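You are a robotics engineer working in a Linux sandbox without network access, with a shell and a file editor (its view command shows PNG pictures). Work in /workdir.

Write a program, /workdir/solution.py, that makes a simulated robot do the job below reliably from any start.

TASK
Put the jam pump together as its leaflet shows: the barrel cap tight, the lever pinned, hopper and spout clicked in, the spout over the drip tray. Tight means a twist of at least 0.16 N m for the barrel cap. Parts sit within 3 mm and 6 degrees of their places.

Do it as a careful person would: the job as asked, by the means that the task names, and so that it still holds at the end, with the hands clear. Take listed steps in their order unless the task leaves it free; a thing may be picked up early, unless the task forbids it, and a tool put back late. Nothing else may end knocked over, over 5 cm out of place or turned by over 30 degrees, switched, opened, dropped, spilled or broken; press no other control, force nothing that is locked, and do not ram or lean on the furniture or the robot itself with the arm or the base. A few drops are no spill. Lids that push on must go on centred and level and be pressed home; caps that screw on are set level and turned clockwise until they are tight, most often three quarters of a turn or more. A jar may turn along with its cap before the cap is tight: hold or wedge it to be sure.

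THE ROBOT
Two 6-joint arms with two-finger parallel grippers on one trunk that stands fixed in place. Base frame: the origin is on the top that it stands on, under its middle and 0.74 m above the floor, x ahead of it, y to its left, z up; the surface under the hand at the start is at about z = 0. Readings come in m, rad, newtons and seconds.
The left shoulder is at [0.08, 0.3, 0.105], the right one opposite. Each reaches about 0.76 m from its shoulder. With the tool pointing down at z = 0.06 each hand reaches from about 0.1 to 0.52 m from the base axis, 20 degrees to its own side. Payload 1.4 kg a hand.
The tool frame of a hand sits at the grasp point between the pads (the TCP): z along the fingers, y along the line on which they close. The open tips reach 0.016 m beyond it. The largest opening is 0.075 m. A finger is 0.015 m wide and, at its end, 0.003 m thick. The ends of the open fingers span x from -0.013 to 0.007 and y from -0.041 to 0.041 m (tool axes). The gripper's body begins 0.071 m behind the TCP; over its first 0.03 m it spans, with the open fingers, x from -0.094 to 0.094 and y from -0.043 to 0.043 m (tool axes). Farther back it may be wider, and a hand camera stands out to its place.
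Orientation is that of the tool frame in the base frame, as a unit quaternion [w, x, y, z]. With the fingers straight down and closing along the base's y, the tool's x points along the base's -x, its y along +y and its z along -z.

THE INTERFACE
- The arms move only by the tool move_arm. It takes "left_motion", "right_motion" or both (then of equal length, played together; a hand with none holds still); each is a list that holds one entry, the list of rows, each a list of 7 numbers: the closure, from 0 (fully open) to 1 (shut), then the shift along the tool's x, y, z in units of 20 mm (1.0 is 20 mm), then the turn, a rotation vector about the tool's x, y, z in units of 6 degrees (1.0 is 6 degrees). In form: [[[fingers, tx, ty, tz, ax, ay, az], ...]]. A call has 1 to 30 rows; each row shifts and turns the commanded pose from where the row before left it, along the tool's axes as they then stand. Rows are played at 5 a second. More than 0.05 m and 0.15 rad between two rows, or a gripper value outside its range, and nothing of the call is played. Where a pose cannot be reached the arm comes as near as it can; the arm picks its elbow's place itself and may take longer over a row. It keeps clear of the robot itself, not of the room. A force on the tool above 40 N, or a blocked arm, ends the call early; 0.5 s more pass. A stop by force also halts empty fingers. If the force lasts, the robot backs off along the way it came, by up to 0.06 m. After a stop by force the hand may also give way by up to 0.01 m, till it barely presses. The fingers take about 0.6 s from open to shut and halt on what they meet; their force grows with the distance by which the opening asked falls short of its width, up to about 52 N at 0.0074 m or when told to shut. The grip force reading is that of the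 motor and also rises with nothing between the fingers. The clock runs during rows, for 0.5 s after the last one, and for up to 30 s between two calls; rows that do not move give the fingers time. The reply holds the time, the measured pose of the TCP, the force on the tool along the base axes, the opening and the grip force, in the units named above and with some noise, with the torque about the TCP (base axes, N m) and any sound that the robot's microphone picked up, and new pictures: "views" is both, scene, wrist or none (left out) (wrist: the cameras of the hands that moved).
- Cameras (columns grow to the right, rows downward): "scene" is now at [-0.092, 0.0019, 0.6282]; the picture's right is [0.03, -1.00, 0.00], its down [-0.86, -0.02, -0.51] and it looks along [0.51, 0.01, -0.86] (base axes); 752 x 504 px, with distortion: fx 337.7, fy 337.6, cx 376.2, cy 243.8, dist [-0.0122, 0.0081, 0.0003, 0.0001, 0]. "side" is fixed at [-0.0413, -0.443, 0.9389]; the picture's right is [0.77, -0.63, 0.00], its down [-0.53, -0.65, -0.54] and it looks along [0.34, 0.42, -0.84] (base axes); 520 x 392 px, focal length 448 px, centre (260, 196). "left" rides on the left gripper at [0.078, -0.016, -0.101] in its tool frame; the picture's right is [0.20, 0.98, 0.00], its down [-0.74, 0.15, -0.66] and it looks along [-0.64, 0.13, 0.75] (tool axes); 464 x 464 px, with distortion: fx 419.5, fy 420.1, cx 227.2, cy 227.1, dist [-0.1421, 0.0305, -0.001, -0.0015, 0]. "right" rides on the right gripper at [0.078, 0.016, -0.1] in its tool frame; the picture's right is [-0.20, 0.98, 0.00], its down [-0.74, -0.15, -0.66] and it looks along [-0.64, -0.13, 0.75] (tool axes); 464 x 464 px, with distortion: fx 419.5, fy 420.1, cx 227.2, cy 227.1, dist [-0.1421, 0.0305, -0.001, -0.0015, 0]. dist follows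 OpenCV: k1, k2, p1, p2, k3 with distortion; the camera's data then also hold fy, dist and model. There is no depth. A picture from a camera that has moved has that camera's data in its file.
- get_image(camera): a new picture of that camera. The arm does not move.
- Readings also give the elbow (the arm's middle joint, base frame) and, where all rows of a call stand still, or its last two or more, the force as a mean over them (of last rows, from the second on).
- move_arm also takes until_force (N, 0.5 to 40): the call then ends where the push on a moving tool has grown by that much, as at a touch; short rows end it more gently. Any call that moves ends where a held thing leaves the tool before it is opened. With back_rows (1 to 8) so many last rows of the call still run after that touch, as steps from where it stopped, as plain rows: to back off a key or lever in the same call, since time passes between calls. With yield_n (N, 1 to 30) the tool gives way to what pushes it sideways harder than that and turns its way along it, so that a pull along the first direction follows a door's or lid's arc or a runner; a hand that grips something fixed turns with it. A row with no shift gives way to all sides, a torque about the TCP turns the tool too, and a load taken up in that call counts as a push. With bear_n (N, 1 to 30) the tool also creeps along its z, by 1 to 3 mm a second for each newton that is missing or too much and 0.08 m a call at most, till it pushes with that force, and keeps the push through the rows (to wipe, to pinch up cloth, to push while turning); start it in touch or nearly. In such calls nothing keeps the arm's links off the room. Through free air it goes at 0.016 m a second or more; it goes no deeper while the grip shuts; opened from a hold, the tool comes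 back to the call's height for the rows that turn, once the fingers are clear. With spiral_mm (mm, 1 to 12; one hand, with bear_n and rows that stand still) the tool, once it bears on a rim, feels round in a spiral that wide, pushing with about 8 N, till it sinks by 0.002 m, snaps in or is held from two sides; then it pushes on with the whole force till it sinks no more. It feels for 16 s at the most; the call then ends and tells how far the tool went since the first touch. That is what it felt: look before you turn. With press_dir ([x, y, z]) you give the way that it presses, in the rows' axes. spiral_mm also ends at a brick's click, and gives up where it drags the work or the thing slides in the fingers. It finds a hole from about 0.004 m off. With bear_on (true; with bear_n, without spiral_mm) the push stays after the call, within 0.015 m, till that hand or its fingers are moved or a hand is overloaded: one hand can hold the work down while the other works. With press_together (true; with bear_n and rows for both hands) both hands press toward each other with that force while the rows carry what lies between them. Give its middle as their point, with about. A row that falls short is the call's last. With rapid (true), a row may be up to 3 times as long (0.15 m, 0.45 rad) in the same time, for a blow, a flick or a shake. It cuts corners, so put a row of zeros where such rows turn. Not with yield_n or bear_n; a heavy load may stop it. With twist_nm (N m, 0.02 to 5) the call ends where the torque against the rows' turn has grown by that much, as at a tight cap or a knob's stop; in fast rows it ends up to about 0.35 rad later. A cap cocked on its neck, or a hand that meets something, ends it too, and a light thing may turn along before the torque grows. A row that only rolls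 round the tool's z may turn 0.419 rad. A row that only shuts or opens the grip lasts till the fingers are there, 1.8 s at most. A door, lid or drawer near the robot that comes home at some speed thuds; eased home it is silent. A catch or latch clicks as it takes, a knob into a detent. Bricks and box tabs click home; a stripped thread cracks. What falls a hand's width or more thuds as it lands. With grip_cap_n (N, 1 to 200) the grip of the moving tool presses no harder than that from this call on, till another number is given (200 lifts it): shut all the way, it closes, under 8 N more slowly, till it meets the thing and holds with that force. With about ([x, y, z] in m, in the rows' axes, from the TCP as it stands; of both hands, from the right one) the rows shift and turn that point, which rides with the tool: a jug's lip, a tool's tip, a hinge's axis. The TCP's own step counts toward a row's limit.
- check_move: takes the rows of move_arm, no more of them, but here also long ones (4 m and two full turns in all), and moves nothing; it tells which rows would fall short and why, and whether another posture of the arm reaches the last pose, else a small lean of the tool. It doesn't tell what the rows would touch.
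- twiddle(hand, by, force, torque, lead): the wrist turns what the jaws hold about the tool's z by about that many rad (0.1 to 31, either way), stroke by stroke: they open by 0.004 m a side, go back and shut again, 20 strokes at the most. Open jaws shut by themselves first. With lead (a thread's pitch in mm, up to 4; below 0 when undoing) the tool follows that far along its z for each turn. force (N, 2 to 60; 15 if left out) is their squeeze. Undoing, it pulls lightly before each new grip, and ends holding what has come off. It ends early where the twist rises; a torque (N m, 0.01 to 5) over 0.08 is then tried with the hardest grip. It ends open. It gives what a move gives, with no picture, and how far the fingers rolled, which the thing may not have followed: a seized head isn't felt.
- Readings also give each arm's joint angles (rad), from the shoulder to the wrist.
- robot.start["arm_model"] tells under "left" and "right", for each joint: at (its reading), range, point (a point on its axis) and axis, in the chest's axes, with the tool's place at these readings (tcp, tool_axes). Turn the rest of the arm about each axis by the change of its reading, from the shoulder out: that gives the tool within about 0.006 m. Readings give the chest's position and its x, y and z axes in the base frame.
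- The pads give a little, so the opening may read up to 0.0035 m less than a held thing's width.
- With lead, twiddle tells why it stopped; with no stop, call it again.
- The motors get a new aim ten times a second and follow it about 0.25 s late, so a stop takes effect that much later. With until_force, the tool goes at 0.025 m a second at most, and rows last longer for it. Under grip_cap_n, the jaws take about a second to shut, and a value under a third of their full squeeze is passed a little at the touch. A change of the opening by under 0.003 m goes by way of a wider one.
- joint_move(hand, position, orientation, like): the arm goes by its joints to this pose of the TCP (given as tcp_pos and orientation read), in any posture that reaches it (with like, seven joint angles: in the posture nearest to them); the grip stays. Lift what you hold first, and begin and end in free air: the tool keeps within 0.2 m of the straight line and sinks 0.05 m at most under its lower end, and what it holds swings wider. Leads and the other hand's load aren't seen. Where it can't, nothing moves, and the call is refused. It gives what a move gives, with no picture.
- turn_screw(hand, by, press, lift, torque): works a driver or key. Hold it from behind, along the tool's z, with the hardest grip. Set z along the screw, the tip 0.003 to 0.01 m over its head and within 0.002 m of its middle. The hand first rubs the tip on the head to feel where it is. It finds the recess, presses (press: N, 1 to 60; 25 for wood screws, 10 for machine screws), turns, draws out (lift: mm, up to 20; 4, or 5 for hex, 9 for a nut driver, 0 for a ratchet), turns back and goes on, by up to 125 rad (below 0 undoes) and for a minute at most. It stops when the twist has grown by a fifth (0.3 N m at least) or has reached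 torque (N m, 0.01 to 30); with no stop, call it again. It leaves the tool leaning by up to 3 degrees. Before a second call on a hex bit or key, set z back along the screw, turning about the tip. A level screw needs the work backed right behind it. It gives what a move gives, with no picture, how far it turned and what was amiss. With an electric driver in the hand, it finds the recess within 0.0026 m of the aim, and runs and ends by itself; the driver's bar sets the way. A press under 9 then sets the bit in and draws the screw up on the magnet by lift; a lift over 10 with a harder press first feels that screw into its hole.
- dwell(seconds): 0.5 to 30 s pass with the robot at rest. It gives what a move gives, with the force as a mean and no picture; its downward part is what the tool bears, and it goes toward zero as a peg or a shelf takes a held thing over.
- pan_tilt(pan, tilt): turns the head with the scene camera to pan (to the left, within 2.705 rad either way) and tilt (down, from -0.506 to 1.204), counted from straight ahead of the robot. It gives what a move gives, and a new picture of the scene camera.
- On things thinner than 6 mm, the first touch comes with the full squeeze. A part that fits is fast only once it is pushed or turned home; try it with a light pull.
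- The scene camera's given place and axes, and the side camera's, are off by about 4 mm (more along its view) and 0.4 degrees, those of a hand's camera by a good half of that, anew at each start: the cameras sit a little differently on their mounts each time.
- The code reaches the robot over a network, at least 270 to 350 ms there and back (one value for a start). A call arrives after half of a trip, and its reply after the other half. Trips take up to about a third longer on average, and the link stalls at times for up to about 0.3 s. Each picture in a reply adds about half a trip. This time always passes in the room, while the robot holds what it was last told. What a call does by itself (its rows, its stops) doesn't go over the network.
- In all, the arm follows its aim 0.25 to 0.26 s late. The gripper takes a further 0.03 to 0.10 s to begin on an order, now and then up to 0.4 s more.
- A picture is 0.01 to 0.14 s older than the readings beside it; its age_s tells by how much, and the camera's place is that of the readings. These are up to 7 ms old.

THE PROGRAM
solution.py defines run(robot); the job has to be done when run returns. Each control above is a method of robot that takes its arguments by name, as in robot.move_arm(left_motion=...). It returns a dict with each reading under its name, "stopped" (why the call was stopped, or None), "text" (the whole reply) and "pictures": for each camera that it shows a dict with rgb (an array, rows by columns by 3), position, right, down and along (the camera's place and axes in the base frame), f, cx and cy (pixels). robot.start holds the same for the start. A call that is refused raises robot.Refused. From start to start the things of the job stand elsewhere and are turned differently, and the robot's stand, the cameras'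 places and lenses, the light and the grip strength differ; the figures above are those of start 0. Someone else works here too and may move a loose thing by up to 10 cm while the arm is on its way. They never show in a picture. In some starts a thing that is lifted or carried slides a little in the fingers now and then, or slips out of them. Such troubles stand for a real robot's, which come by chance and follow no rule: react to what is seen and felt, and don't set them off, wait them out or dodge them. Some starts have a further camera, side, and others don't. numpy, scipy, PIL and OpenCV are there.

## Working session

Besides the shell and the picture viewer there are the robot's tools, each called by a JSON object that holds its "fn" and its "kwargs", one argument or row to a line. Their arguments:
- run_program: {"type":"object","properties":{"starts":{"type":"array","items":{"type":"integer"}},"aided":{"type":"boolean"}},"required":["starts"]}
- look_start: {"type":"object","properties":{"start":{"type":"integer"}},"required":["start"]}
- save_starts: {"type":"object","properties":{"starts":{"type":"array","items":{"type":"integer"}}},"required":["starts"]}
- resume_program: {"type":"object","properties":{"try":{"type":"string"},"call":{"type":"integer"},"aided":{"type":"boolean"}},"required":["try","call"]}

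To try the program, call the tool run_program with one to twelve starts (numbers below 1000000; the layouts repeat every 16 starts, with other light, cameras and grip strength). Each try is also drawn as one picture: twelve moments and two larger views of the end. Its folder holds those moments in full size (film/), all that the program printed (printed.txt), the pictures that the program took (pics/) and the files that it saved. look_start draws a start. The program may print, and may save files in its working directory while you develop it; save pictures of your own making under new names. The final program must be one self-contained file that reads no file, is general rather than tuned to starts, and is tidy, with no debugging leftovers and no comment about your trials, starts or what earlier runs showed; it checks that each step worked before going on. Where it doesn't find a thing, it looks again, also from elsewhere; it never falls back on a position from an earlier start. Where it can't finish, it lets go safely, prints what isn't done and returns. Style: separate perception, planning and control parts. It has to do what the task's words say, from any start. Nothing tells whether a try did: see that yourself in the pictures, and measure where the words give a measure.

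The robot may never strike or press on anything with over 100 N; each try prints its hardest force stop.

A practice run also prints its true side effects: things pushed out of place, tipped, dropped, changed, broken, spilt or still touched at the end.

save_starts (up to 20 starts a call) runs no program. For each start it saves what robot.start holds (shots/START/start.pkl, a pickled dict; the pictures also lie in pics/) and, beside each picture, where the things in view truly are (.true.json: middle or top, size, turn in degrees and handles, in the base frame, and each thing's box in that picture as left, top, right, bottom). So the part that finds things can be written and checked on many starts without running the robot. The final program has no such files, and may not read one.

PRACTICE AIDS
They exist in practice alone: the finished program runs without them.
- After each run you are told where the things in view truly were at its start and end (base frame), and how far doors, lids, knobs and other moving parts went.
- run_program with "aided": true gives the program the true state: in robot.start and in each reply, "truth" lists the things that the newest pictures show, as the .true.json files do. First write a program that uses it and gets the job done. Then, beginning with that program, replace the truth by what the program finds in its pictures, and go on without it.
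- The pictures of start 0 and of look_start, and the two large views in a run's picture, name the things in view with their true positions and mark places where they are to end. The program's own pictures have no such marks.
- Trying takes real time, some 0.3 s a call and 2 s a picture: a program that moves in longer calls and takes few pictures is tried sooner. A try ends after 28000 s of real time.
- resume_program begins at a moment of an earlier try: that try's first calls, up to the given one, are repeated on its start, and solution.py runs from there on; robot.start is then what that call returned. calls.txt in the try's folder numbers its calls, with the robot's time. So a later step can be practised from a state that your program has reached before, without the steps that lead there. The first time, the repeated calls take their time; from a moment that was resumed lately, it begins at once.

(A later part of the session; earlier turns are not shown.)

```bash
cd /workdir && cat src/30_edges.py src/32_belief.py
```

```text
# ======================================================================================
# Perception, part 1: pictures, and fitting shapes to their edges
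# ======================================================================================

MAP_BORDER = 110


class Picture:
    """One picture with its lens and the camera's place as the robot reads it."""

    def __init__(self, data, camera=None):
        self.camera = camera
        self.rgb = np.asarray(data["rgb"])[..., :3]
        self.height, self.width = self.rgb.shape[:2]
        self.focal = np.array([data["f"], data.get("fy", data["f"])])
        self.centre = np.array([data["cx"], data["cy"]])
        self.dist = np.array(data.get("dist", np.zeros(5)), float)
        axes = np.array([data["right"], data["down"], data["along"]]).T
        self.frame = pose(data["position"], Rotation.from_matrix(axes).as_matrix())
        self.blocked = np.zeros(self.rgb.shape[:2], bool)
        self.tone = cv2.GaussianBlur(np.log(self.rgb.astype(np.float32) + 22), (0, 0), 0.7)
        self._edge_maps = None

    def project(self, points):
        """Pixels of points that are given in the camera's axes."""
        depth = np.maximum(points[..., 2], 1e-3)
        x, y = np.clip(points[..., 0] / depth, -1.5, 1.5), np.clip(points[..., 1] / depth, -1.5, 1.5)
        k1, k2, p1, p2, _ = self.dist
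        r2 = x * x + y * y
        gain = 1 + r2 * (k1 + k2 * r2)
        return np.stack([x * gain + 2 * p1 * x * y + p2 * (r2 + 2 * x * x),
                         y * gain + p1 * (r2 + 2 * y * y) + 2 * p2 * x * y], -1) * self.focal + self.centre

    def rays(self, pixels):
        """Directions, in the camera's axes, of pixels."""
        matrix = np.array([[self.focal[0], 0, self.centre[0]], [0, self.focal[1], self.centre[1]], [0, 0, 1]])
        flat = cv2.undistortPoints(np.asarray(pixels, float).reshape(-1, 1, 2), matrix, self.dist)[:, 0]
        return np.c_[flat, np.ones(len(flat))]

    def shows(self, pixels, border=3):
        """Which pixels lie in the picture and are not covered by the hand."""
        size = np.array([self.width, self.height])
        inside = ((pixels >= border) & (pixels <= size - 1 - border)).all(-1)
        index = np.clip(np.rint(pixels).astype(int), 0, size - 1)
        return inside & ~self.blocked[index[..., 1], index[..., 0]]

    def forget_edges(self):
        self._edge_maps = None

    def edge_maps(self):
        """Edge strength, from 0 to 1, across each of eight directions, with an empty border."""
        if self._edge_maps is None:
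            gx = cv2.Sobel(self.tone, cv2.CV_32F, 1, 0, scale=0.125)
            gy = cv2.Sobel(self.tone, cv2.CV_32F, 0, 1, scale=0.125)
            xx, yy, xy = (gx * gx).mean(2), (gy * gy).mean(2), (gx * gy).mean(2)
            size = strength(np.sqrt(xx + yy)) * ~self.blocked
            maps = []
            for angle in np.arange(8) * math.pi / 8:
                c, s = math.cos(angle), math.sin(angle)
                share = (c * c * xx + 2 * c * s * xy + s * s * yy) / (xx + yy + 1e-9)
                maps.append((size * share ** 3).astype(np.float32))
            self._edge_maps = np.pad(maps, ((0, 0), (MAP_BORDER, MAP_BORDER), (MAP_BORDER, MAP_BORDER)))
        return self._edge_maps


def strength(gradient):
    return gradient ** 2 / (gradient ** 2 + 0.022 ** 2)


def seen_edges(picture, shape, placed, others=()):
    """The shape's visible edge points, with their pixels and normals, when it is placed so in the camera's axes."""
    back = inv(placed)
    points, tangents = shape.edges_from(back[:3, 3])
    local = apply(placed, points)
    pixels = picture.project(local)
    ahead = picture.project(apply(placed, points + 1e-4 * tangents)) - pixels
    length = np.linalg.norm(ahead, axis=1)
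    keep = picture.shows(pixels) & (local[:, 2] > 0.02) & (length * local[:, 2] > 0.2e-4 * picture.focal[0])
    keep[keep] = ~shape.hides(points[keep], back[:3, 3], -0.5 * MM)
    for other, other_placed, grow in others:
        other_back = inv(other_placed)
        keep[keep] = ~other.hides(apply(other_back, local[keep]), other_back[:3, 3], grow)
    normals = np.c_[-ahead[keep, 1], ahead[keep, 0]] / length[keep, None]
    return points[keep], pixels[keep], normals, keep


def nearest_edges(picture, pixels, normals, sigma):
    """For each pixel the offset along its normal to the likeliest edge, and that edge's weight."""
    steps = np.arange(-math.ceil(5 * sigma) - 3, math.ceil(5 * sigma) + 4) * 0.5
    profile = 0
    for slide in (-1.2, 0.0, 1.2):
        base = pixels + slide * np.c_[normals[:, 1], -normals[:, 0]]
        grid = (base[:, None] + steps[None, :, None] * normals[:, None]).astype(np.float32)
        profile = profile + cv2.remap(picture.tone, grid, None, cv2.INTER_LINEAR, borderMode=cv2.BORDER_REPLICATE)
    slope = np.sqrt(((profile[:, 3:] - profile[:, :-3]) ** 2).mean(2)) / 4.5
    steps = steps[:-3] + 0.75
    before, here, after = slope[:, :-2], slope[:, 1:-1], slope[:, 2:]
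    offset = steps[1:-1] + 0.25 * (before - after) / np.minimum(before - 2 * here + after, -1e-9)
    weight = np.where((here >= before) & (here > after), strength(here) * np.exp(-0.5 * (offset / sigma) ** 2), 0)
    best = weight.argmax(1)
    rows = np.arange(len(pixels))
    found = weight[rows, best] > 0
    return np.where(found, offset[rows, best], 0), weight[rows, best]


def edge_jacobian(picture, placed, points, normals):
    """How far each edge pixel moves along its normal for a small motion of the shape in its own axes."""
    local = apply(placed, points)
    pixels = picture.project(local)
    slope = np.stack([((picture.project(local + 1e-5 * axis) - pixels) * normals).sum(1) for axis in np.eye(3)], 1)
    slope = slope @ placed[:3, :3] / 1e-5
    return np.c_[slope, np.cross(points, slope)]


class Fit:
    """A shape's pose in the camera's axes, what the picture tells about it, and how well the edges agree."""

    def __init__(self, placed, information, support, count):
        self.placed, self.information, self.support, self.count = placed, information, support, count
        self.surprise = 0.0


def refine(picture, shape, start, expected, covariance, others=(), sigmas=(3, 3, 2, 2, 1.4, 1.0, 1.0)):
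    """Pulls the shape onto the edges near start, held back by a prior on its pose."""
    placed, prior = start, np.linalg.inv(covariance)
    information, support, count = np.zeros((6, 6)), 0.0, 0
    for sigma in sigmas:
        points, pixels, normals, _ = seen_edges(picture, shape, placed, others)
        count = len(points)
        if count < 8:
            return Fit(placed, np.zeros((6, 6)), 0.0, count)
        offset, weight = nearest_edges(picture, pixels, normals, sigma)
        jacobian = edge_jacobian(picture, placed, points, normals)
        weighted = jacobian.T * weight / (1.0 + count / 150)
        information = weighted @ jacobian
        step = np.linalg.solve(information + prior, weighted @ offset + prior @ log6(inv(placed) @ expected))
        placed, support = placed @ exp6(step), weight.mean()
    return Fit(placed, information, support, count)


def slide_over(plane, pixels, reach, most=300):
    """The mean of a bordered map under the pixels, for each shift of them by up to reach."""
    total = np.zeros((2 * reach + 1, 2 * reach + 1), np.float32)
    pick = np.linspace(0, len(pixels) - 1, min(len(pixels), most)).astype(int)
    for k, (x, y) in zip(pick, np.rint(pixels[pick]).astype(int) + MAP_BORDER - reach):
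        total += plane(k)[y:y + 2 * reach + 1, x:x + 2 * reach + 1]
    return total / max(len(pick), 1)


def best_shifts(picture, shape, placed, reach, others=(), count=3, bonus=0.0):
    """The best (score, pose) when the shape's outline is slid over the picture by up to reach pixels."""
    points, pixels, normals, _ = seen_edges(picture, shape, placed, others)
    if len(points) < 8:
        return []
    maps = picture.edge_maps()
    bins = np.rint(np.arctan2(normals[:, 1], normals[:, 0]) * 8 / math.pi).astype(int) % 8
    score = cv2.GaussianBlur(slide_over(lambda k: maps[bins[k]], pixels, reach) + bonus, (0, 0), 1.0)
    rows, columns = np.nonzero(score == ndimage.maximum_filter(score, 7))
    middle = apply(placed, points.mean(0))
    pixel, out = picture.project(middle), []
    for k in np.argsort(-score[rows, columns])[:count]:
        ray = picture.rays(pixel + (columns[k] - reach, rows[k] - reach))[0]
        out.append((float(score[rows[k], columns[k]]), shifted(placed, ray * middle[2] - middle)))
    return out


def start_poses(picture, shape, expected, covariance, others):
    """Poses that cover the ways in which the outline may be deformed, and how far it may be shifted in pixels."""
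    points, pixels, _, _ = seen_edges(picture, shape, expected, others)
    if len(points) < 8:
        return [], 0
    root = np.linalg.cholesky(covariance)
    moved = np.array([picture.project(apply(expected @ exp6(column), points)) - pixels for column in root.T])
    slide = moved.mean(1)
    ways, sizes, _ = np.linalg.svd((moved - slide[:, None]).reshape(6, -1) / math.sqrt(len(points)), full_matrices=False)
    counts = np.minimum(np.floor(sizes[:3] / 1.1), (3, 2, 1))
    grid = itertools.product(*(np.arange(-n, n + 1) * 2.6 / (n + 0.5) for n in counts))
    reach = min(MAP_BORDER, int(3.2 * np.linalg.norm(slide, 2)) + 5)
    return [expected @ exp6(root @ ways[:, :3] @ np.array(g)) for g in grid], reach


def locate(picture, shape, expected, covariance, others=()):
    """The best fit of a shape whose pose in the camera's axes is roughly known; None if it is out of view."""
    starts, reach = start_poses(picture, shape, expected, covariance, others)
    if not starts:
        return None
    found = sorted((hit for start in starts for hit in best_shifts(picture, shape, start, reach, others)),
                   key=lambda hit: -hit[0])
    prior = np.linalg.inv(covariance)
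    fits = [refine(picture, shape, start, expected, covariance, others)
            for start in [expected] + [placed for _, placed in found[:3]]]
    most = max(fit.count for fit in fits) + 1
    for fit in fits:
        offset = log6(inv(expected) @ fit.placed)
        fit.surprise = math.sqrt(offset @ prior @ offset)
    return max(fits, key=lambda fit: fit.support * (fit.count / most) ** 0.3 - 0.004 * fit.surprise ** 2)


# ======================================================================================
# Perception, part 2: a Kalman filter over the arms' errors, the cameras' mounts and the things' poses
# ======================================================================================

OFFSET, SLOP, FLEX, ROOT = slice(0, 6), slice(6, 12), slice(12, 18), slice(18, 24)
SLOP_SPREAD = np.array([0.13, 0.07, 0.09, 0.1, 0.1, 0.12]) * DEG


def on_table(shift, angle):
    """Covariance of a thing that stands on the table, from mm and degrees."""
    return spread(np.array([shift, shift, 0.15]), np.array([0.05, 0.05, angle]))


class ArmModel:
    """Where an arm truly is for given joint readings."""

    def __init__(self, hand, errors):
        self.hand, self.offsets, self.flex = hand, errors[OFFSET] + errors[SLOP], errors[FLEX]
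        foot = pose(arm_root(hand))
        self.root = foot @ exp6(errors[ROOT]) @ inv(foot)

    def torques(self, q):
        return gravity_torques(self.hand, link_frames(self.hand, q))

    def frames(self, q, load=0.0):
        return self.root @ link_frames(self.hand, q + self.offsets + self.flex * (self.torques(q) + load))

    def tool(self, q, load=0.0):
        return self.frames(q, load)[..., 6, :, :]

    def joints(self, tool, load=0.0):
        """The readings that put the tool at these true poses; NaN where there are none."""
        q = inverse(self.hand, inv(self.root) @ tool) - self.offsets
        return q - self.flex * (self.torques(q) + load)


def arm_prior(hand):
    """Mean and covariance of an arm's errors; in a usual posture they nearly cancel at the fingertips."""
    mean = np.zeros(24)
    mean[FLEX] = np.array([0, 0.035, 0.08, 0.4, 0.7, 0]) * DEG
    root = np.diag(np.r_[np.array([0.8, 0.8, 1.3, 3.2, 1.8, 2.6]) * DEG, SLOP_SPREAD,
                         np.array([0.01, 0.025, 0.06, 0.15, 0.3, 0.01]) * DEG,
                         np.array([5, 5, 4]) * MM, np.array([0.5, 0.6, 0.02]) * DEG])
    frames = link_frames(hand, np.array([0.3, 0.45, 1.45, 1.2, 0, 0]))
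    root[18:21, OFFSET] = -arm_jacobian(hand, frames, frames[6, :3, 3])[:3] @ root[OFFSET, OFFSET]
    return mean, root @ root.T


class Belief:
    """Each thing hangs on a parent: the room (None), a hand or another thing."""

    def __init__(self):
        self.mean, self.covariance = np.zeros(0), np.zeros((0, 0))
        self.slots, self.parents, self.nominal = {}, {}, {}
        self.joints = {}
        for hand in HANDS:
            self._reset(hand, *arm_prior(hand))
            self.put(hand + " camera", hand, CAMERA_MOUNT[hand], spread(np.array([1.8, 1.8, 2.5]), 0.25))
        self.put("head", None, pose(), spread(0.01, 0.001))
        self.put("scene camera", "head", pose(), spread(np.array([3.5, 3.5, 5]), 0.4))

    def _reset(self, name, mean, covariance):
        if name not in self.slots:
            self.slots[name] = slice(len(self.mean), len(self.mean) + len(mean))
            self.mean, self.covariance = np.r_[self.mean, mean], np.pad(self.covariance, (0, len(mean)))
        slot = self.slots[name]
        self.covariance[slot], self.covariance[:, slot] = 0, 0
        self.mean[slot], self.covariance[slot, slot] = mean, covariance

    def put(self, name, parent, frame, covariance):
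        self._reset(name, np.zeros(6), covariance)
        self.parents[name], self.nominal[name] = parent, frame

    def forget(self, name):
        self.parents.pop(name, None)

    def loosen(self, name, covariance):
        self.covariance[self.slots[name], self.slots[name]] += covariance

    def things(self):
        return [name for name in SHAPES if name in self.parents]

    def arm(self, hand):
        return ArmModel(hand, self.mean[self.slots[hand]].copy())

    def read(self, hand, q):
        """Takes new joint readings; the joints' play is drawn anew as far as they have moved."""
        moved = np.abs(q - self.joints.get(hand, q)).max()
        self.joints[hand] = q
        if moved > 0.2 * DEG:
            kept = 0.9 * math.exp(-moved / 0.5)
            index = np.arange(len(self.mean))[self.slots[hand]][SLOP]
            self.mean[index] *= kept
            self.covariance[index] *= kept
            self.covariance[:, index] *= kept
            self.covariance[index, index] += (1 - kept ** 2) * SLOP_SPREAD ** 2

    def local(self, name):
        return self.nominal[name] @ exp6(self.mean[self.slots[name]])

    def where(self, name):
        if name is None:
            return pose()
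        if name in HANDS:
            return self.arm(name).tool(self.joints[name])
        return self.where(self.parents[name]) @ self.local(name)

    def _linearise(self, name, joints):
        """A pose in the room, and its small motion in the room's axes for a change of the state."""
        if name is None:
            return pose(), np.zeros((6, len(self.mean)))
        if name in HANDS:
            model, jacobian = self.arm(name), np.zeros((6, len(self.mean)))
            frames = model.frames(joints[name])
            twists = arm_jacobian(name, frames, np.zeros(3))
            jacobian[:, self.slots[name]] = np.c_[twists, twists, twists * model.torques(joints[name]),
                                                  adjoint(pose(arm_root(name)))]
            return frames[6], jacobian
        parent, jacobian = self._linearise(self.parents[name], joints)
        frame = parent @ self.local(name)
        jacobian[:, self.slots[name]] += adjoint(frame)
        return frame, jacobian

    def relative(self, viewer, name, joints=None):
        """A thing's pose as seen from a viewer, and its small motion in its own axes for a change of the state."""
        joints = {**self.joints, **(joints or {})}
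        (eye, eye_jacobian), (frame, jacobian) = self._linearise(viewer, joints), self._linearise(name, joints)
        return inv(eye) @ frame, adjoint(inv(frame)) @ (jacobian - eye_jacobian)

    def expect(self, viewer, name, joints=None):
        placed, jacobian = self.relative(viewer, name, joints)
        return placed, jacobian @ self.covariance @ jacobian.T

    def update(self, camera, name, fit, floor):
        """Takes in a fit that was made with this belief, widened by floor, as its prior."""
        before = self.mean.copy()
        for _ in range(3):
            placed, jacobian = self.relative(camera, name)
            cross = self.covariance @ jacobian.T
            expected = jacobian @ cross + floor
            surprise = log6(inv(placed) @ fit.placed) + jacobian @ (self.mean - before)
            self.mean = before + cross @ np.linalg.solve(expected, surprise)
        shrink = cross @ np.linalg.solve(fit.information @ expected + np.eye(6), fit.information) @ cross.T
        self.covariance -= (shrink + shrink.T) / 2
```

```bash
cd /workdir && cat src/34_tracking.py src/36_finding.py
```

```text
# ======================================================================================
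# Perception, part 3: following known things in new pictures
# ======================================================================================

LEAST_SUPPORT = 0.56


def finger_shape():
    """The sharp edges of the open fingers, as the hand's own camera sees them."""
    s = Shape(1.5)
    for sign in (-1, 1):
        inner = sign * FULL_OPENING / 2 / MM
        tip, knee = (6.35, inner + 2.07 * sign, 16), (8.06, inner + 6.24 * sign, -13.95)
        s.line(tip, knee, trim=2)
        s.line(knee, (9, inner + 20.95 * sign, -51.55), trim=4)
        s.line(tip, (6.35, inner, 16), trim=0.3)
        s.line((6.35, inner, 16), (-7.56, inner, 16), trim=1.5)
        s.line((-7.56, inner, 16), (-42, inner + 0.6 * sign, -30.7), trim=3)
    return s


def gripper_mask(picture, mount, opening, margin=4):
    """The pixels of a wrist picture that the fingers and their rail cover."""
    pieces = [np.array([(x, y, z) for x, z in ((12, -61), (12, -75), (-3, -61)) for y in np.linspace(-70, 70, 15)])]
    for sign in (-1, 1):
        slices = [np.array([(x, sign * (opening / 2 / MM + y), z)
                            for x, y in ((back, 0), (front, 0), (front, thick), (back, 0.3 * thick))])
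                  for z, back, front, thick in FINGER_SLICES]
        pieces += [np.r_[a, b] for a, b in zip(slices, slices[1:])]
    mask = np.zeros(picture.rgb.shape[:2], np.uint8)
    for piece in pieces:
        corners = np.rint(picture.project(apply(inv(mount), piece * MM))).astype(np.int32)
        cv2.fillConvexPoly(mask, cv2.convexHull(corners), 1)
    return cv2.dilate(mask, cv2.getStructuringElement(cv2.MORPH_ELLIPSE, (2 * margin + 1, 2 * margin + 1))) > 0


def arm_mask(picture, camera, centres):
    """The pixels that an arm's spheres cover."""
    mask = np.zeros(picture.rgb.shape[:2], np.uint8)
    local = apply(inv(camera), centres)
    for centre, pixel, radius in zip(local, picture.project(local), SPHERE_RADII):
        if centre[2] > 0.05 and np.abs(centre[:2]).max() < 1.5 * centre[2]:
            size = (radius + 4 * MM) * picture.focal[0] * np.linalg.norm(centre) / centre[2] ** 2
            cv2.circle(mask, tuple(int(v) for v in pixel), int(size) + 1, 1, -1)
    return mask > 0


def fit_floor(placed):
    """What a fit may be off by, however many edges agree: mostly along the line of sight."""
    sight = np.r_[inv(placed)[:3, 3], 0, 0, 0] * 0.003
    return spread(0.2, 0.12) + np.outer(sight, sight)


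class Tracker:
    """Fits shapes to pictures where the belief expects them, and hands good fits back to it."""

    def __init__(self, belief):
        self.belief = belief

    def occluders(self, camera, name, placed):
        """The things that may stand between the camera and the named one."""
        back, out = inv(self.belief.where(camera)), []
        middle, radius = self._ball(name, placed)
        for other in self.belief.things():
            other_placed = back @ self.belief.where(other)
            other_middle, other_radius = self._ball(other, other_placed)
            share = np.clip(other_middle @ middle / (middle @ middle), 0, 1)
            if other != name and np.linalg.norm(other_middle - share * middle) < other_radius + share * radius:
                out.append((SHAPES[other], other_placed, -MM if self.belief.parents[name] == other else MM))
        return out

    @staticmethod
    def _ball(name, placed):
        low, high = SHAPES[name].bounds
        return apply(placed, (low + high) / 2), np.linalg.norm(high - low) / 2

    def fit(self, picture, name, wider=0.0):
        expected, covariance = self.belief.expect(picture.camera, name)
        return locate(picture, SHAPES[name], expected, covariance + fit_floor(expected) + wider,
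                      self.occluders(picture.camera, name, expected))

    def _accept(self, picture, name, fit, least_points, least_support):
        if fit is None or fit.count < (10 if name == "ball" else least_points) or fit.support < least_support \
                or fit.surprise > 5.5:
            return None
        self.belief.update(picture.camera, name, fit, fit_floor(fit.placed))
        return fit

    def follow(self, picture, name, least_points=25, least_support=LEAST_SUPPORT):
        """Returns the fit if the picture shows the thing about where it is believed to be."""
        return self._accept(picture, name, self.fit(picture, name), least_points, least_support)

    def follow_held(self, picture, name, slide):
        """Follows a held part; it is taken to have slid only where that fits clearly better."""
        fit = self.fit(picture, name)
        if fit and (fit.support < 0.8 or fit.surprise > 3):
            slid = self.fit(picture, name, slide)
            if slid.support > max(fit.support + (0.07 if fit.surprise < 4 else -0.02), 0.62):
                self.belief.loosen(name, slide)
                fit = slid
        return self._accept(picture, name, fit, 25, LEAST_SUPPORT)

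    def follow_all(self, picture, but=()):
        """Follows the other things that are well in view and not yet well known."""
        for name in self.belief.things():
            expected, covariance = self.belief.expect(picture.camera, name)
            middle, _ = self._ball(name, expected)
            if name not in but and 0.05 < middle[2] < 0.45 and picture.shows(picture.project(middle)) \
                    and np.trace(covariance[:3, :3]) > (0.8 * MM) ** 2:
                self.follow(picture, name, least_points=40, least_support=0.62)

    def follow_fingers(self, picture, hand):
        """Finds how the camera sits on its mount from a picture of the fully open fingers."""
        picture.blocked = np.zeros_like(picture.blocked)
        expected, covariance = self.belief.expect(picture.camera, hand)
        floor = spread(0.3, 0.3)
        fit = locate(picture, finger_shape(), expected, covariance + floor)
        if fit and fit.support > LEAST_SUPPORT and fit.surprise < 4.5:
            self.belief.update(picture.camera, hand, fit, floor)




# ======================================================================================
# Perception, part 4: finding things anywhere on the table by their colours and outlines
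# ======================================================================================

TINTS = {"red": (1.1, 0.1), "blue": (-0.8, 0.9), "gold": (0.16, -0.85), "grey": (-0.19, 0.25)}  # log R/G, B/G less wood's
SURE, LIKELY = 1.3, 0.95


def lying_spread(name, frame, shift, angle):
    """Covariance, in its own axes, of a thing that may have moved on the table by so many mm and degrees."""
    upright = name in ROUND_AXIS and abs(frame[2, 2]) > 0.99
    level = adjoint(pose(rotation=frame[:3, :3].T))
    wobble = spread(0.01, 0.001) if frame[2, 2] > 0.99 else spread(0.7, np.array([2.0, 2.0, 0.01 if name in ROUND_AXIS else 2]))
    return level @ on_table(shift, 0.01 if upright else angle) @ level.T + wobble


def paint(picture, shape, placed, margin=0):
    """A canvas round the shape, with the number of the patch at each pixel counted from 1, and the canvas's corner."""
    hulls = [picture.project(apply(placed, corners)) for _, corners in shape.patches]
    pixels = np.concatenate(hulls)
    corner = np.floor(pixels.min(0)).astype(int) - margin
    canvas = np.zeros((np.ceil(pixels.max(0)).astype(int) + margin + 1 - corner)[::-1], np.uint8)
    for number, hull in enumerate(hulls, 1):
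        cv2.fillConvexPoly(canvas, cv2.convexHull(np.rint(8 * (hull - corner)).astype(np.int32)), number, shift=3)
    return canvas, corner


def pixels_of(canvas, corner):
    return np.argwhere(canvas)[:, ::-1] + corner


def grown(mask, size):
    return cv2.dilate(mask.astype(np.uint8), cv2.getStructuringElement(cv2.MORPH_ELLIPSE, (2 * size + 1,) * 2)) > 0


@dataclasses.dataclass
class Sighting:
    name: str
    frame: np.ndarray
    score: float


class Search:
    """One picture made ready for finding things: what is known is masked, the rest is sorted by colour."""

    def __init__(self, picture, camera, area, known, masked):
        self.picture, self.camera, self.back = copy.copy(picture), camera, inv(camera)
        self.picture.blocked = picture.blocked | masked
        grid = np.moveaxis(np.mgrid[:picture.height, :picture.width][::-1], 0, -1)
        self.ground = self.at_height(grid.reshape(-1, 2), 0.0).reshape(*grid.shape[:2], 3)
        self.on_table = ((self.ground[..., :2] > area[0]) & (self.ground[..., :2] < area[1])).all(-1)
        for shape, frame in known:
            self.cover(shape, frame)
        self.maps = self._colour_maps()

    def at_height(self, pixels, height):
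        rays = self.picture.rays(pixels) @ self.camera[:3, :3].T
        return self.camera[:3, 3] + rays * (self.camera[2, 3] - height) / np.maximum(-rays[:, 2:], 1e-3)

    def cover(self, shape, frame):
        """Masks a thing whose place is known."""
        canvas = np.zeros(self.picture.blocked.shape, np.uint8)
        for _, corners in shape.patches:
            local = apply(self.back @ frame, corners)
            ends = np.concatenate([local + share * (local[:, None] - local) for share in np.linspace(0, 0.5, 6)])
            ends = ends.reshape(-1, 3)[ends.reshape(-1, 3)[:, 2] > 0.12]
            if len(ends):
                cv2.fillConvexPoly(canvas, cv2.convexHull(np.rint(self.picture.project(ends)).astype(np.int32)), 1)
        self.picture.blocked = self.picture.blocked | grown(canvas, 2)
        self.picture.forget_edges()

    @property
    def open_table(self):
        return self.on_table & ~self.picture.blocked

    def _colour_maps(self):
        """For each colour, how much each pixel has of it, judged against the wood near by."""
        red, green, blue = np.moveaxis(cv2.GaussianBlur(np.log(self.picture.rgb + np.float32(8)), (0, 0), 0.6), -1, 0)
        tint = np.dstack([red - green, blue - green, green])
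        usual = self.open_table & (np.abs(tint[..., :2] - (0.21, -0.34)) < 0.2).all(-1)
        tint -= np.median(tint[usual], 0) if usual.sum() > 500 else (0.21, -0.34, 4.8)
        wood = (usual & (np.linalg.norm(tint[..., :2], axis=-1) < 0.13)).astype(np.float32)[..., None]
        tint -= cv2.GaussianBlur(tint * wood, (0, 0), 15) / (cv2.GaussianBlur(wood, (0, 0), 15)[..., None] + 0.05)
        maps = {}
        for colour, usual in TINTS.items():
            share = tint[..., :2] @ usual / np.dot(usual, usual)
            aside = np.linalg.norm(tint[..., :2] - share[..., None] * usual, axis=-1)
            maps[colour] = np.clip((share - 0.22) / 0.33, 0, 1) * np.clip(2 - aside / (0.04 + 0.25 * np.abs(share) * np.hypot(*usual)), 0, 1)
        maps["grey"] *= 1 - maps["blue"]
        maps["black"] = np.clip((-tint[..., 2] - 0.6) / 0.5, 0, 1) * (1 - maps["blue"]) * (1 - maps["red"])
        return {colour: np.pad(plane.astype(np.float32), MAP_BORDER) for colour, plane in maps.items()}

    def blobs(self, colours):
        """The pixels of each patch of these colours on the open table."""
        inner = (slice(MAP_BORDER, -MAP_BORDER),) * 2
        mask = (np.max([self.maps[colour][inner] for colour in colours], 0) > 0.6) & self.open_table
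        labels, _ = ndimage.label(grown(mask, 2))
        return [pixels_of((labels[box] == k) & mask[box], (box[1].start, box[0].start))
                for k, box in enumerate(ndimage.find_objects(labels), 1)]

    def _colours(self, shape, placed, reach=0):
        """How well the colours agree, for each shift by up to reach pixels, and the share of the shape in view."""
        margin = max(3, int(0.005 * self.picture.focal[0] / placed[2, 3]))
        canvas, corner = paint(self.picture, shape, placed, margin)
        outside, scores, weights = ~grown(canvas, 1), [], []
        for colour in {colour for colour, _ in shape.patches} - {None}:
            mask = np.isin(canvas, [k for k, (own, _) in enumerate(shape.patches, 1) if own == colour])
            inside, round_it = (pixels_of(part, corner) for part in (mask, grown(mask, margin) & outside))
            inside, round_it = (part[self.picture.shows(part, 0)] for part in (inside, round_it))
            scores.append(slide_over(lambda _: self.maps[colour], inside, reach, 60)
                          - 1.5 * slide_over(lambda _: self.maps[colour], round_it, reach, 60))
            weights.append(math.sqrt(len(inside)) + 0.1)
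        return np.average(scores, 0, weights), self.picture.shows(pixels_of(canvas, corner), 0).mean()

    def judge(self, name, frame, shift=3.0, angle=6.0):
        """Fits a thing near a pose on the table, and scores its edges and colours; None if too little of it shows."""
        placed, covariance = self.back @ frame, lying_spread(name, frame, shift, angle)
        if placed[2, 3] < 0.03 or self._colours(SHAPES[name], placed)[1] < 0.3:
            return None
        fit = locate(self.picture, SHAPES[name], placed, covariance)
        if fit is None:
            return None
        colours, shown = self._colours(SHAPES[name], fit.placed)
        return Sighting(name, self.camera @ fit.placed, fit.support + colours.item() - 0.5 * max(0.0, 0.9 - shown))

    def _guesses(self, name, rests):
        """Scores and poses from sliding the thing, in each of its turns, over each blob of its colour and size."""
        shape, found = SHAPES[name], []
        colour = max((colour for colour, _ in shape.patches if colour), key=lambda c: c != "grey" and c != "black")
        corners = np.concatenate([corners for own, corners in shape.patches if own == colour])
        size = np.linalg.norm(np.ptp(corners, axis=0))
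        for blob in self.blobs({colour, "black"} if name == "lever" else {colour}):
            centre, extent = (blob.min(0) + blob.max(0)) / 2, np.ptp(blob, axis=0).max() + 1
            scale = self.picture.focal[0] / apply(self.back, self.at_height(centre, 0.0))[0, 2]
            if not 0.12 * size < extent / scale < 2 * size + 0.1 or len(blob) < 0.004 * (size * scale) ** 2 + 3:
                continue
            reach = min(MAP_BORDER, int(max(extent / 2, 0.55 * size * scale - extent / 2)) + 3)
            for rest in rests:
                count = 1 if name in ROUND_AXIS and abs(rest[2, 2]) > 0.99 else 36 if size > 0.1 else 24
                for yaw in np.arange(count // 2 if name == "tray" else count) * 2 * math.pi / count:
                    frame = turn(EZ, yaw) @ rest
                    middle = apply(frame, corners.mean(0))
                    frame = shifted(frame, self.at_height(centre, middle[2])[0] - middle)
                    bonus, _ = self._colours(shape, self.back @ frame, reach)
                    for score, placed in best_shifts(self.picture, shape, self.back @ frame, reach, count=1, bonus=bonus):
                        moved = apply(self.camera @ placed, corners.mean(0))
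                        pixel = self.picture.project(apply(self.back, moved))
                        found.append((score, shifted(frame, self.at_height(pixel, middle[2])[0] - apply(frame, corners.mean(0)))))
        return sorted(found, key=lambda guess: -guess[0])

    def sightings(self, name, toppled=False):
        """The likeliest poses of a thing in this picture, best first."""
        tried = []
        for _, frame in self._guesses(name, [pose()] + (TOPPLED[name] if toppled else [])):
            if len(tried) < 6 and all(gap(frame, other)[0] > 0.015 or gap(frame, other)[1] > 0.4 for other in tried):
                tried.append(frame)
        return sorted(filter(None, (self.judge(name, frame) for frame in tried)), key=lambda seen: -seen.score)
```

```bash
cd /workdir && cat src/40_room.py src/42_steps.py
```

```text
# ======================================================================================
# Planning, part 1: clearances and paths
# ======================================================================================

FAR = 0.095
TRAVEL_CLEARANCE = np.array([0.022, 0.028, 0.02])  # fingers and load, rest of the arm, the robot itself
PARKED = np.array([0.0, -0.5, 1.3, 1.05, 0.0, 0.0])


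def surroundings_shape():
    """What bounds the bench, in the leaflet's frame: the wall behind it and the next bench's board."""
    s = Shape()
    s.box(186, 400, -1500, 1500, 0, 1500)
    s.solid(False, pose((0.051, 0.9, 0.1325), rot(EY * math.atan2(97, 263))), np.array([0.003, 0.5, 0.141]))
    return s


def side_wall_shape():
    """The limit of the bench to the right of the pump."""
    s = Shape()
    s.box(-1000, 1000, -900, -585, 0, 1500)
    return s


SURROUNDINGS, SIDE_WALL = surroundings_shape(), side_wall_shape()


def resting_arm_shape(frames):
    s = Shape()
    shoulder, elbow, wrist, hand, tip = (frames[k, :3, 3] / MM for k in (1, 2, 3, 5, 6))
    for a, b, radius in ((shoulder * (1, 1, 0), shoulder + 50 * EZ, 60), (shoulder, elbow, 55), (elbow, wrist, 75),
                         (wrist, hand, 90), (hand, tip, 115)):
        s.cylinder(a - 25 * unit(b - a), b + 25 * unit(b - a), radius)
    return s


class Room:
    """A snapshot of everything that one arm has to keep clear of."""

    def __init__(self, belief, hand, clutter, other_posture=None):
        self.hand, self.model, self.bodies = hand, belief.arm(hand), {}
        other_posture = belief.joints[OTHER[hand]] if other_posture is None else other_posture
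        self.add("other arm", resting_arm_shape(belief.arm(OTHER[hand]).frames(other_posture)), pose())
        self.add("stand", STAND, pose())
        for name in belief.things():
            if belief.parents[name] != hand:
                self.add(name, SHAPES[name], belief.where(name))
        if "leaflet" in self.bodies:
            self.add("surroundings", SURROUNDINGS, belief.where("leaflet"))
        if "base" in self.bodies:
            self.add("side wall", SIDE_WALL, pose(belief.where("base")[:3, 3]))
        for k, (shape, frame) in enumerate(clutter):
            self.add(k, shape, frame)

    def add(self, name, shape, frame):
        corners = apply(frame, list(itertools.product(*np.transpose(shape.bounds))))
        self.bodies[name] = shape, inv(frame), corners.min(0) - FAR, corners.max(0) + FAR

    def distance(self, points, skip=()):
        """How far points (..., 3) are from the nearest body, up to FAR."""
        flat = points.reshape(-1, 3)
        out, (x, y, z) = np.full(len(flat), FAR), np.ascontiguousarray(flat.T)
        for name, (shape, back, low, high) in self.bodies.items():
            near = np.flatnonzero((z < high[2]) & (y > low[1]) & (y < high[1]) & (x > low[0]) & (x < high[0]))
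            if len(near) and name not in skip:
                out[near] = np.minimum(out[near], shape.distance(apply(back, flat[near])))
        return out.reshape(points.shape[:-1])

    def own_clearance(self, q, opening):
        """The gap between the hand and the robot's own body, as the robot reckons it."""
        frames = link_frames(self.hand, q)
        centres = arm_spheres(self.hand, frames, opening)
        hand, lower = centres[:, OUTER_SPHERES], centres[:, FOREARM_END:]
        gaps = np.linalg.norm(hand[:, :, None] - lower[:, None], axis=-1) - SPHERE_RADII[FOREARM_END:]
        to_stand = STAND.distance(centres[:, FINGERS_END:FOREARM_END].reshape(-1, 3)).reshape(len(q), -1)
        swing = np.c_[np.cos(q[:, 0]), np.sin(SIDE[self.hand] * q[:, 0])]
        wrist_out = ((frames[:, 5, :2, 3] - arm_root(self.hand)[:2]) * swing).sum(1)
        return np.min([(gaps.min(2) - SPHERE_RADII[OUTER_SPHERES]).min(1), wrist_out - 0.025,
                       (to_stand - SPHERE_RADII[FINGERS_END:FOREARM_END]).min(1)], 0)

    def clearances(self, q, opening, load=None, skip=(), low=False):
        """For each posture the gaps left to the fingers and their load, to the rest of the arm, and to the robot.

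        load holds points in the tool frame. With low, the fingers may come down to the table and touch what is
        named in skip.
        """
        frames = self.model.frames(q)
        centres = arm_spheres(self.hand, frames, opening)
        tips, radii = centres[:, :FINGERS_END], SPHERE_RADII[:FINGERS_END]
        if load is not None:
            carried = load @ frames[:, 6, :3, :3].swapaxes(1, 2) + frames[:, 6, None, :3, 3]
            tips, radii = np.concatenate([tips, carried], 1), np.r_[radii, np.zeros(len(load))]
        fingers = self.distance(tips, skip) if low else np.minimum(self.distance(tips, skip), tips[..., 2])
        rest = centres[:, FINGERS_END:-3]
        rest = np.minimum(self.distance(rest, ("stand",)), rest[..., 2]) - SPHERE_RADII[FINGERS_END:-3]
        return np.c_[(fingers - radii).min(1), rest.min(1), self.own_clearance(q, opening)]


def sweep(hand, a, b, step):
    """Postures from a to b, such that no part of the hand moves much more than step between two of them."""
    probes = arm_spheres(hand, link_frames(hand, np.linspace(a, b, 9)), 0.0)[:, OUTER_SPHERES]
    length = np.linalg.norm(np.diff(probes, axis=0), axis=-1).max() * 8
    return np.linspace(a, b, int(length / step) + 2)


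class PathFinder:
    """Straight joint moves from one posture to another; the ends may be tighter than the way between them."""

    WEIGHTS = np.array([1.0, 1.0, 1.0, 0.6, 0.5, 0.3])

    def __init__(self, room, start, goal, opening, load):
        self.room, self.opening, self.load = room, opening, load
        self.ends = np.array([start, goal])
        self.end_places = self._places(self.ends)
        self.end_gaps = room.clearances(self.ends, opening, load)
        self.random = np.random.default_rng(0)

    def _places(self, q):
        return arm_spheres(self.room.hand, link_frames(self.room.hand, q), 0.0)[:, OUTER_SPHERES]

    def _fine(self, q):
        away = np.linalg.norm(self._places(q)[:, None] - self.end_places, axis=-1).max(-1)
        needed = np.minimum((self.end_gaps - 3 * MM + 0.12 * away[..., None]).min(1), TRAVEL_CLEARANCE)
        return (self.room.clearances(q, self.opening, self.load) >= needed).all(1)

    def _free(self, a, b):
        q = sweep(self.room.hand, a, b, 0.015)
        return self._fine(q[::4]).all() and self._fine(q).all()

    def _length(self, a, b):
        return np.linalg.norm((a - b) * self.WEIGHTS, axis=-1)

    def _waypoints(self, scatter):
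        """Free postures round the way, with the arm more or less drawn up."""
        share, raised = self.random.uniform(0, 1, (2, 120, 1))
        share = np.clip(2 * share - 0.5, 0, 1)
        q = self.ends[0] + share * (self.ends[1] - self.ends[0])
        q[:, 1:4] += raised ** 2 * (PARKED[1:4] - q[:, 1:4])
        q += self.random.normal(size=q.shape) * scatter * self.random.uniform(0, 1, (len(q), 1)) / self.WEIGHTS ** 0.5
        q = q[joint_margin(q) > 0.08]
        return q[self._fine(q)] if len(q) else q

    def find(self):
        """The waypoints after the start, or None: the shortest way through a lazily checked road map."""
        nodes, state = self.ends, np.zeros((2, 2))
        for scatter in (0.15, 0.3, 0.5, 0.8, None):
            for _ in range(60):
                lengths = self._length(nodes[:, None], nodes[None])
                costs = np.where(state < 0, 0, lengths + np.where(state > 0, 0.1, 0.3 + 0.3 * lengths))
                before = csgraph.dijkstra(costs, indices=1, return_predecessors=True)[1]
                way = [0]
                while way[-1] not in (1, -9999):
                    way.append(before[way[-1]])
                if way[-1] != 1:
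                    break
                for a, b in zip(way, way[1:]):
                    if state[a, b] == 0:
                        state[a, b] = state[b, a] = 1 if self._free(nodes[a], nodes[b]) else -1
                    if state[a, b] < 0:
                        break
                else:
                    return list(nodes[way[1:]])
            if scatter:
                nodes = np.r_[nodes, self._waypoints(scatter)]
                state = np.pad(state, (0, len(nodes) - len(state)))
        return None


# ======================================================================================
# Planning, part 2: the leaflet's steps, and the grasps that serve for them
# ======================================================================================

DOWN = np.diag([-1.0, 1.0, -1.0])
PITCHES = np.arange(-20, 46, 5) * DEG
STANDOFF = 0.045


def turns_about(axis, point=(0, 0, 0), count=24):
    middle = pose(np.array(point) * MM)
    return np.array([middle @ turn(axis, 2 * math.pi * k / count) @ inv(middle) for k in range(count)])


ROUND, HALF_TURN, FIXED = turns_about(EZ), turns_about(EZ, count=2), turns_about(EZ, count=1)
ANY_WAY = np.array([spin @ pose(8 * MM * EZ) @ turn(EY, 20 * DEG - pitch) @ pose(-8 * MM * EZ)
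                    for spin in ROUND for pitch in PITCHES])


def grasps(point, floor, azimuths=(0,), pitches=PITCHES, worth=(1.0, 1.0)):
    """Tool poses in a part's frame, with their worth for carrying and for fitting it.

    The fingers point at point and end at the height floor.
    """
    out = []
    for azimuth, pitch in itertools.product(azimuths, pitches):
        axes = rot(EZ * azimuth * DEG) @ rot(-EY * pitch) @ DOWN
        height = floor + 16 * math.cos(pitch) + 7 * abs(math.sin(pitch))
        out.append((pose((point + axes[:, 2] * (height - point[2]) / axes[2, 2]) * MM, axes), worth))
    return out


def seat(place, height):
    return pose(np.array([*place, height]) * MM)


@dataclasses.dataclass
class Step:
    """How one part is held and where it goes; lengths in m, forces in N."""
    name: str
    goal: np.ndarray           # its pose in the base's frame
    entry: float               # how far before the goal it is still free of the pump
    inside: float              # how far before the goal it has surely found its opening
    grasps: list
    width: float               # its width between the pads
    turns: np.ndarray          # the turns that leave it as it lies
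    goal_turns: np.ndarray     # the turns that it may have at the goal
    squeeze: float = 20.0
    push: float = 4.0
    spare: float = 0.024       # how much wider than the part the fingers come down
    way: tuple = (0, 0, -1)    # the direction in which it goes in
    tip: tuple = (0, 0, 0)     # the point of it that meets the pump
    hollow: float = 0.0        # how far the fingers follow it into an opening
    clicks: bool = False

    @property
    def loose(self):
        return self.width + (0.004 if self.hollow else 0.009)


LEVER_GRASPS = [grasp for x, worth in ((-55, 1.0), (-85, 0.7), (-30, 0.7), (-118, 0.45))
                for grasp in grasps((x, 0, 10), 3, (0, 180), worth=(worth, worth))]
PIN_GRASPS = grasps((0, -13, 9.5), 2.5, (90,)) + grasps((0, -13, 9.5), 2.5, (-90,), worth=(1.0, 0.7))
LEVER_SHORT = 0.004            # the lever comes down this far before the fork's rear stop
STEPS = [
    Step("tray", seat(TRAY_BAY, 11), 0.012, 0.0035, grasps((0, 47.6, 11), 5, (0, 180)) + grasps((25.6, 0, 11), 5, (90, -90)),
         0.0012, HALF_TURN, HALF_TURN, spare=0.016),
    Step("ball", seat(NECK, 84), 0.016, 0.0, grasps((0, 0, 8), 2.2, pitches=[20 * DEG]), 0.016, ANY_WAY, ANY_WAY,
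         squeeze=10, push=0, hollow=0.009),
    Step("cage", seat(NECK, 78), 0.019, 0.009, grasps((0, 0, 24), 16), 0.0118, ROUND, ROUND, hollow=0.005),
    Step("piston", seat(BARREL, 60), 0.057, 0.046, grasps((0, 0, 70), 59), 0.0099, ROUND, ROUND, squeeze=30, push=8),
    Step("cap", seat(BARREL, 105), 0.028, 0.0035, grasps((0, 0, 10), 3, pitches=PITCHES[7:13]), 0.0494, ROUND, ROUND),
    Step("lever", seat(HINGE, 140), 0.030, 0.015, LEVER_GRASPS, 0.0117, FIXED, FIXED, squeeze=45, tip=(-0.01, 0, 0)),
    Step("pin", seat((HINGE[0], -65.8), HINGE_HEIGHT - 9.5), 0.038, 0.029, PIN_GRASPS, 0.0205,
         FIXED, turns_about(EY, (0, 0, 9.5), 36), squeeze=35, push=16, way=(0, 1, 0), tip=(0, 0.03, 0.0095)),
    Step("spout", seat(SOCKET, 60.4), 0.019, 0.010, grasps((0, 0, 30), 19, (0, 15, -15, 180, 165, -165)), 0.0218,
         FIXED, FIXED, squeeze=50, push=30, clicks=True),
    Step("hopper", seat(NECK, 76.8), 0.021, 0.011, grasps((0, 45, 96), 86, (0, 180)), 0.0042, ROUND, ROUND,
         squeeze=52, push=28, spare=0.014, clicks=True),
    Step("lid", seat(NECK, 173.3), 0.013, 0.004, grasps((0, 0, 28), 17), 0.0214, ROUND, ROUND, squeeze=30, push=10),
]
STEP = {step.name: step for step in STEPS}
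SPOUT_RESTS = [STEP["spout"].goal @ turn(EZ, angle * DEG) for angle in (-30, 30, -50, 50, -70, 70, -90, -105, 140, 160, 180)]
```

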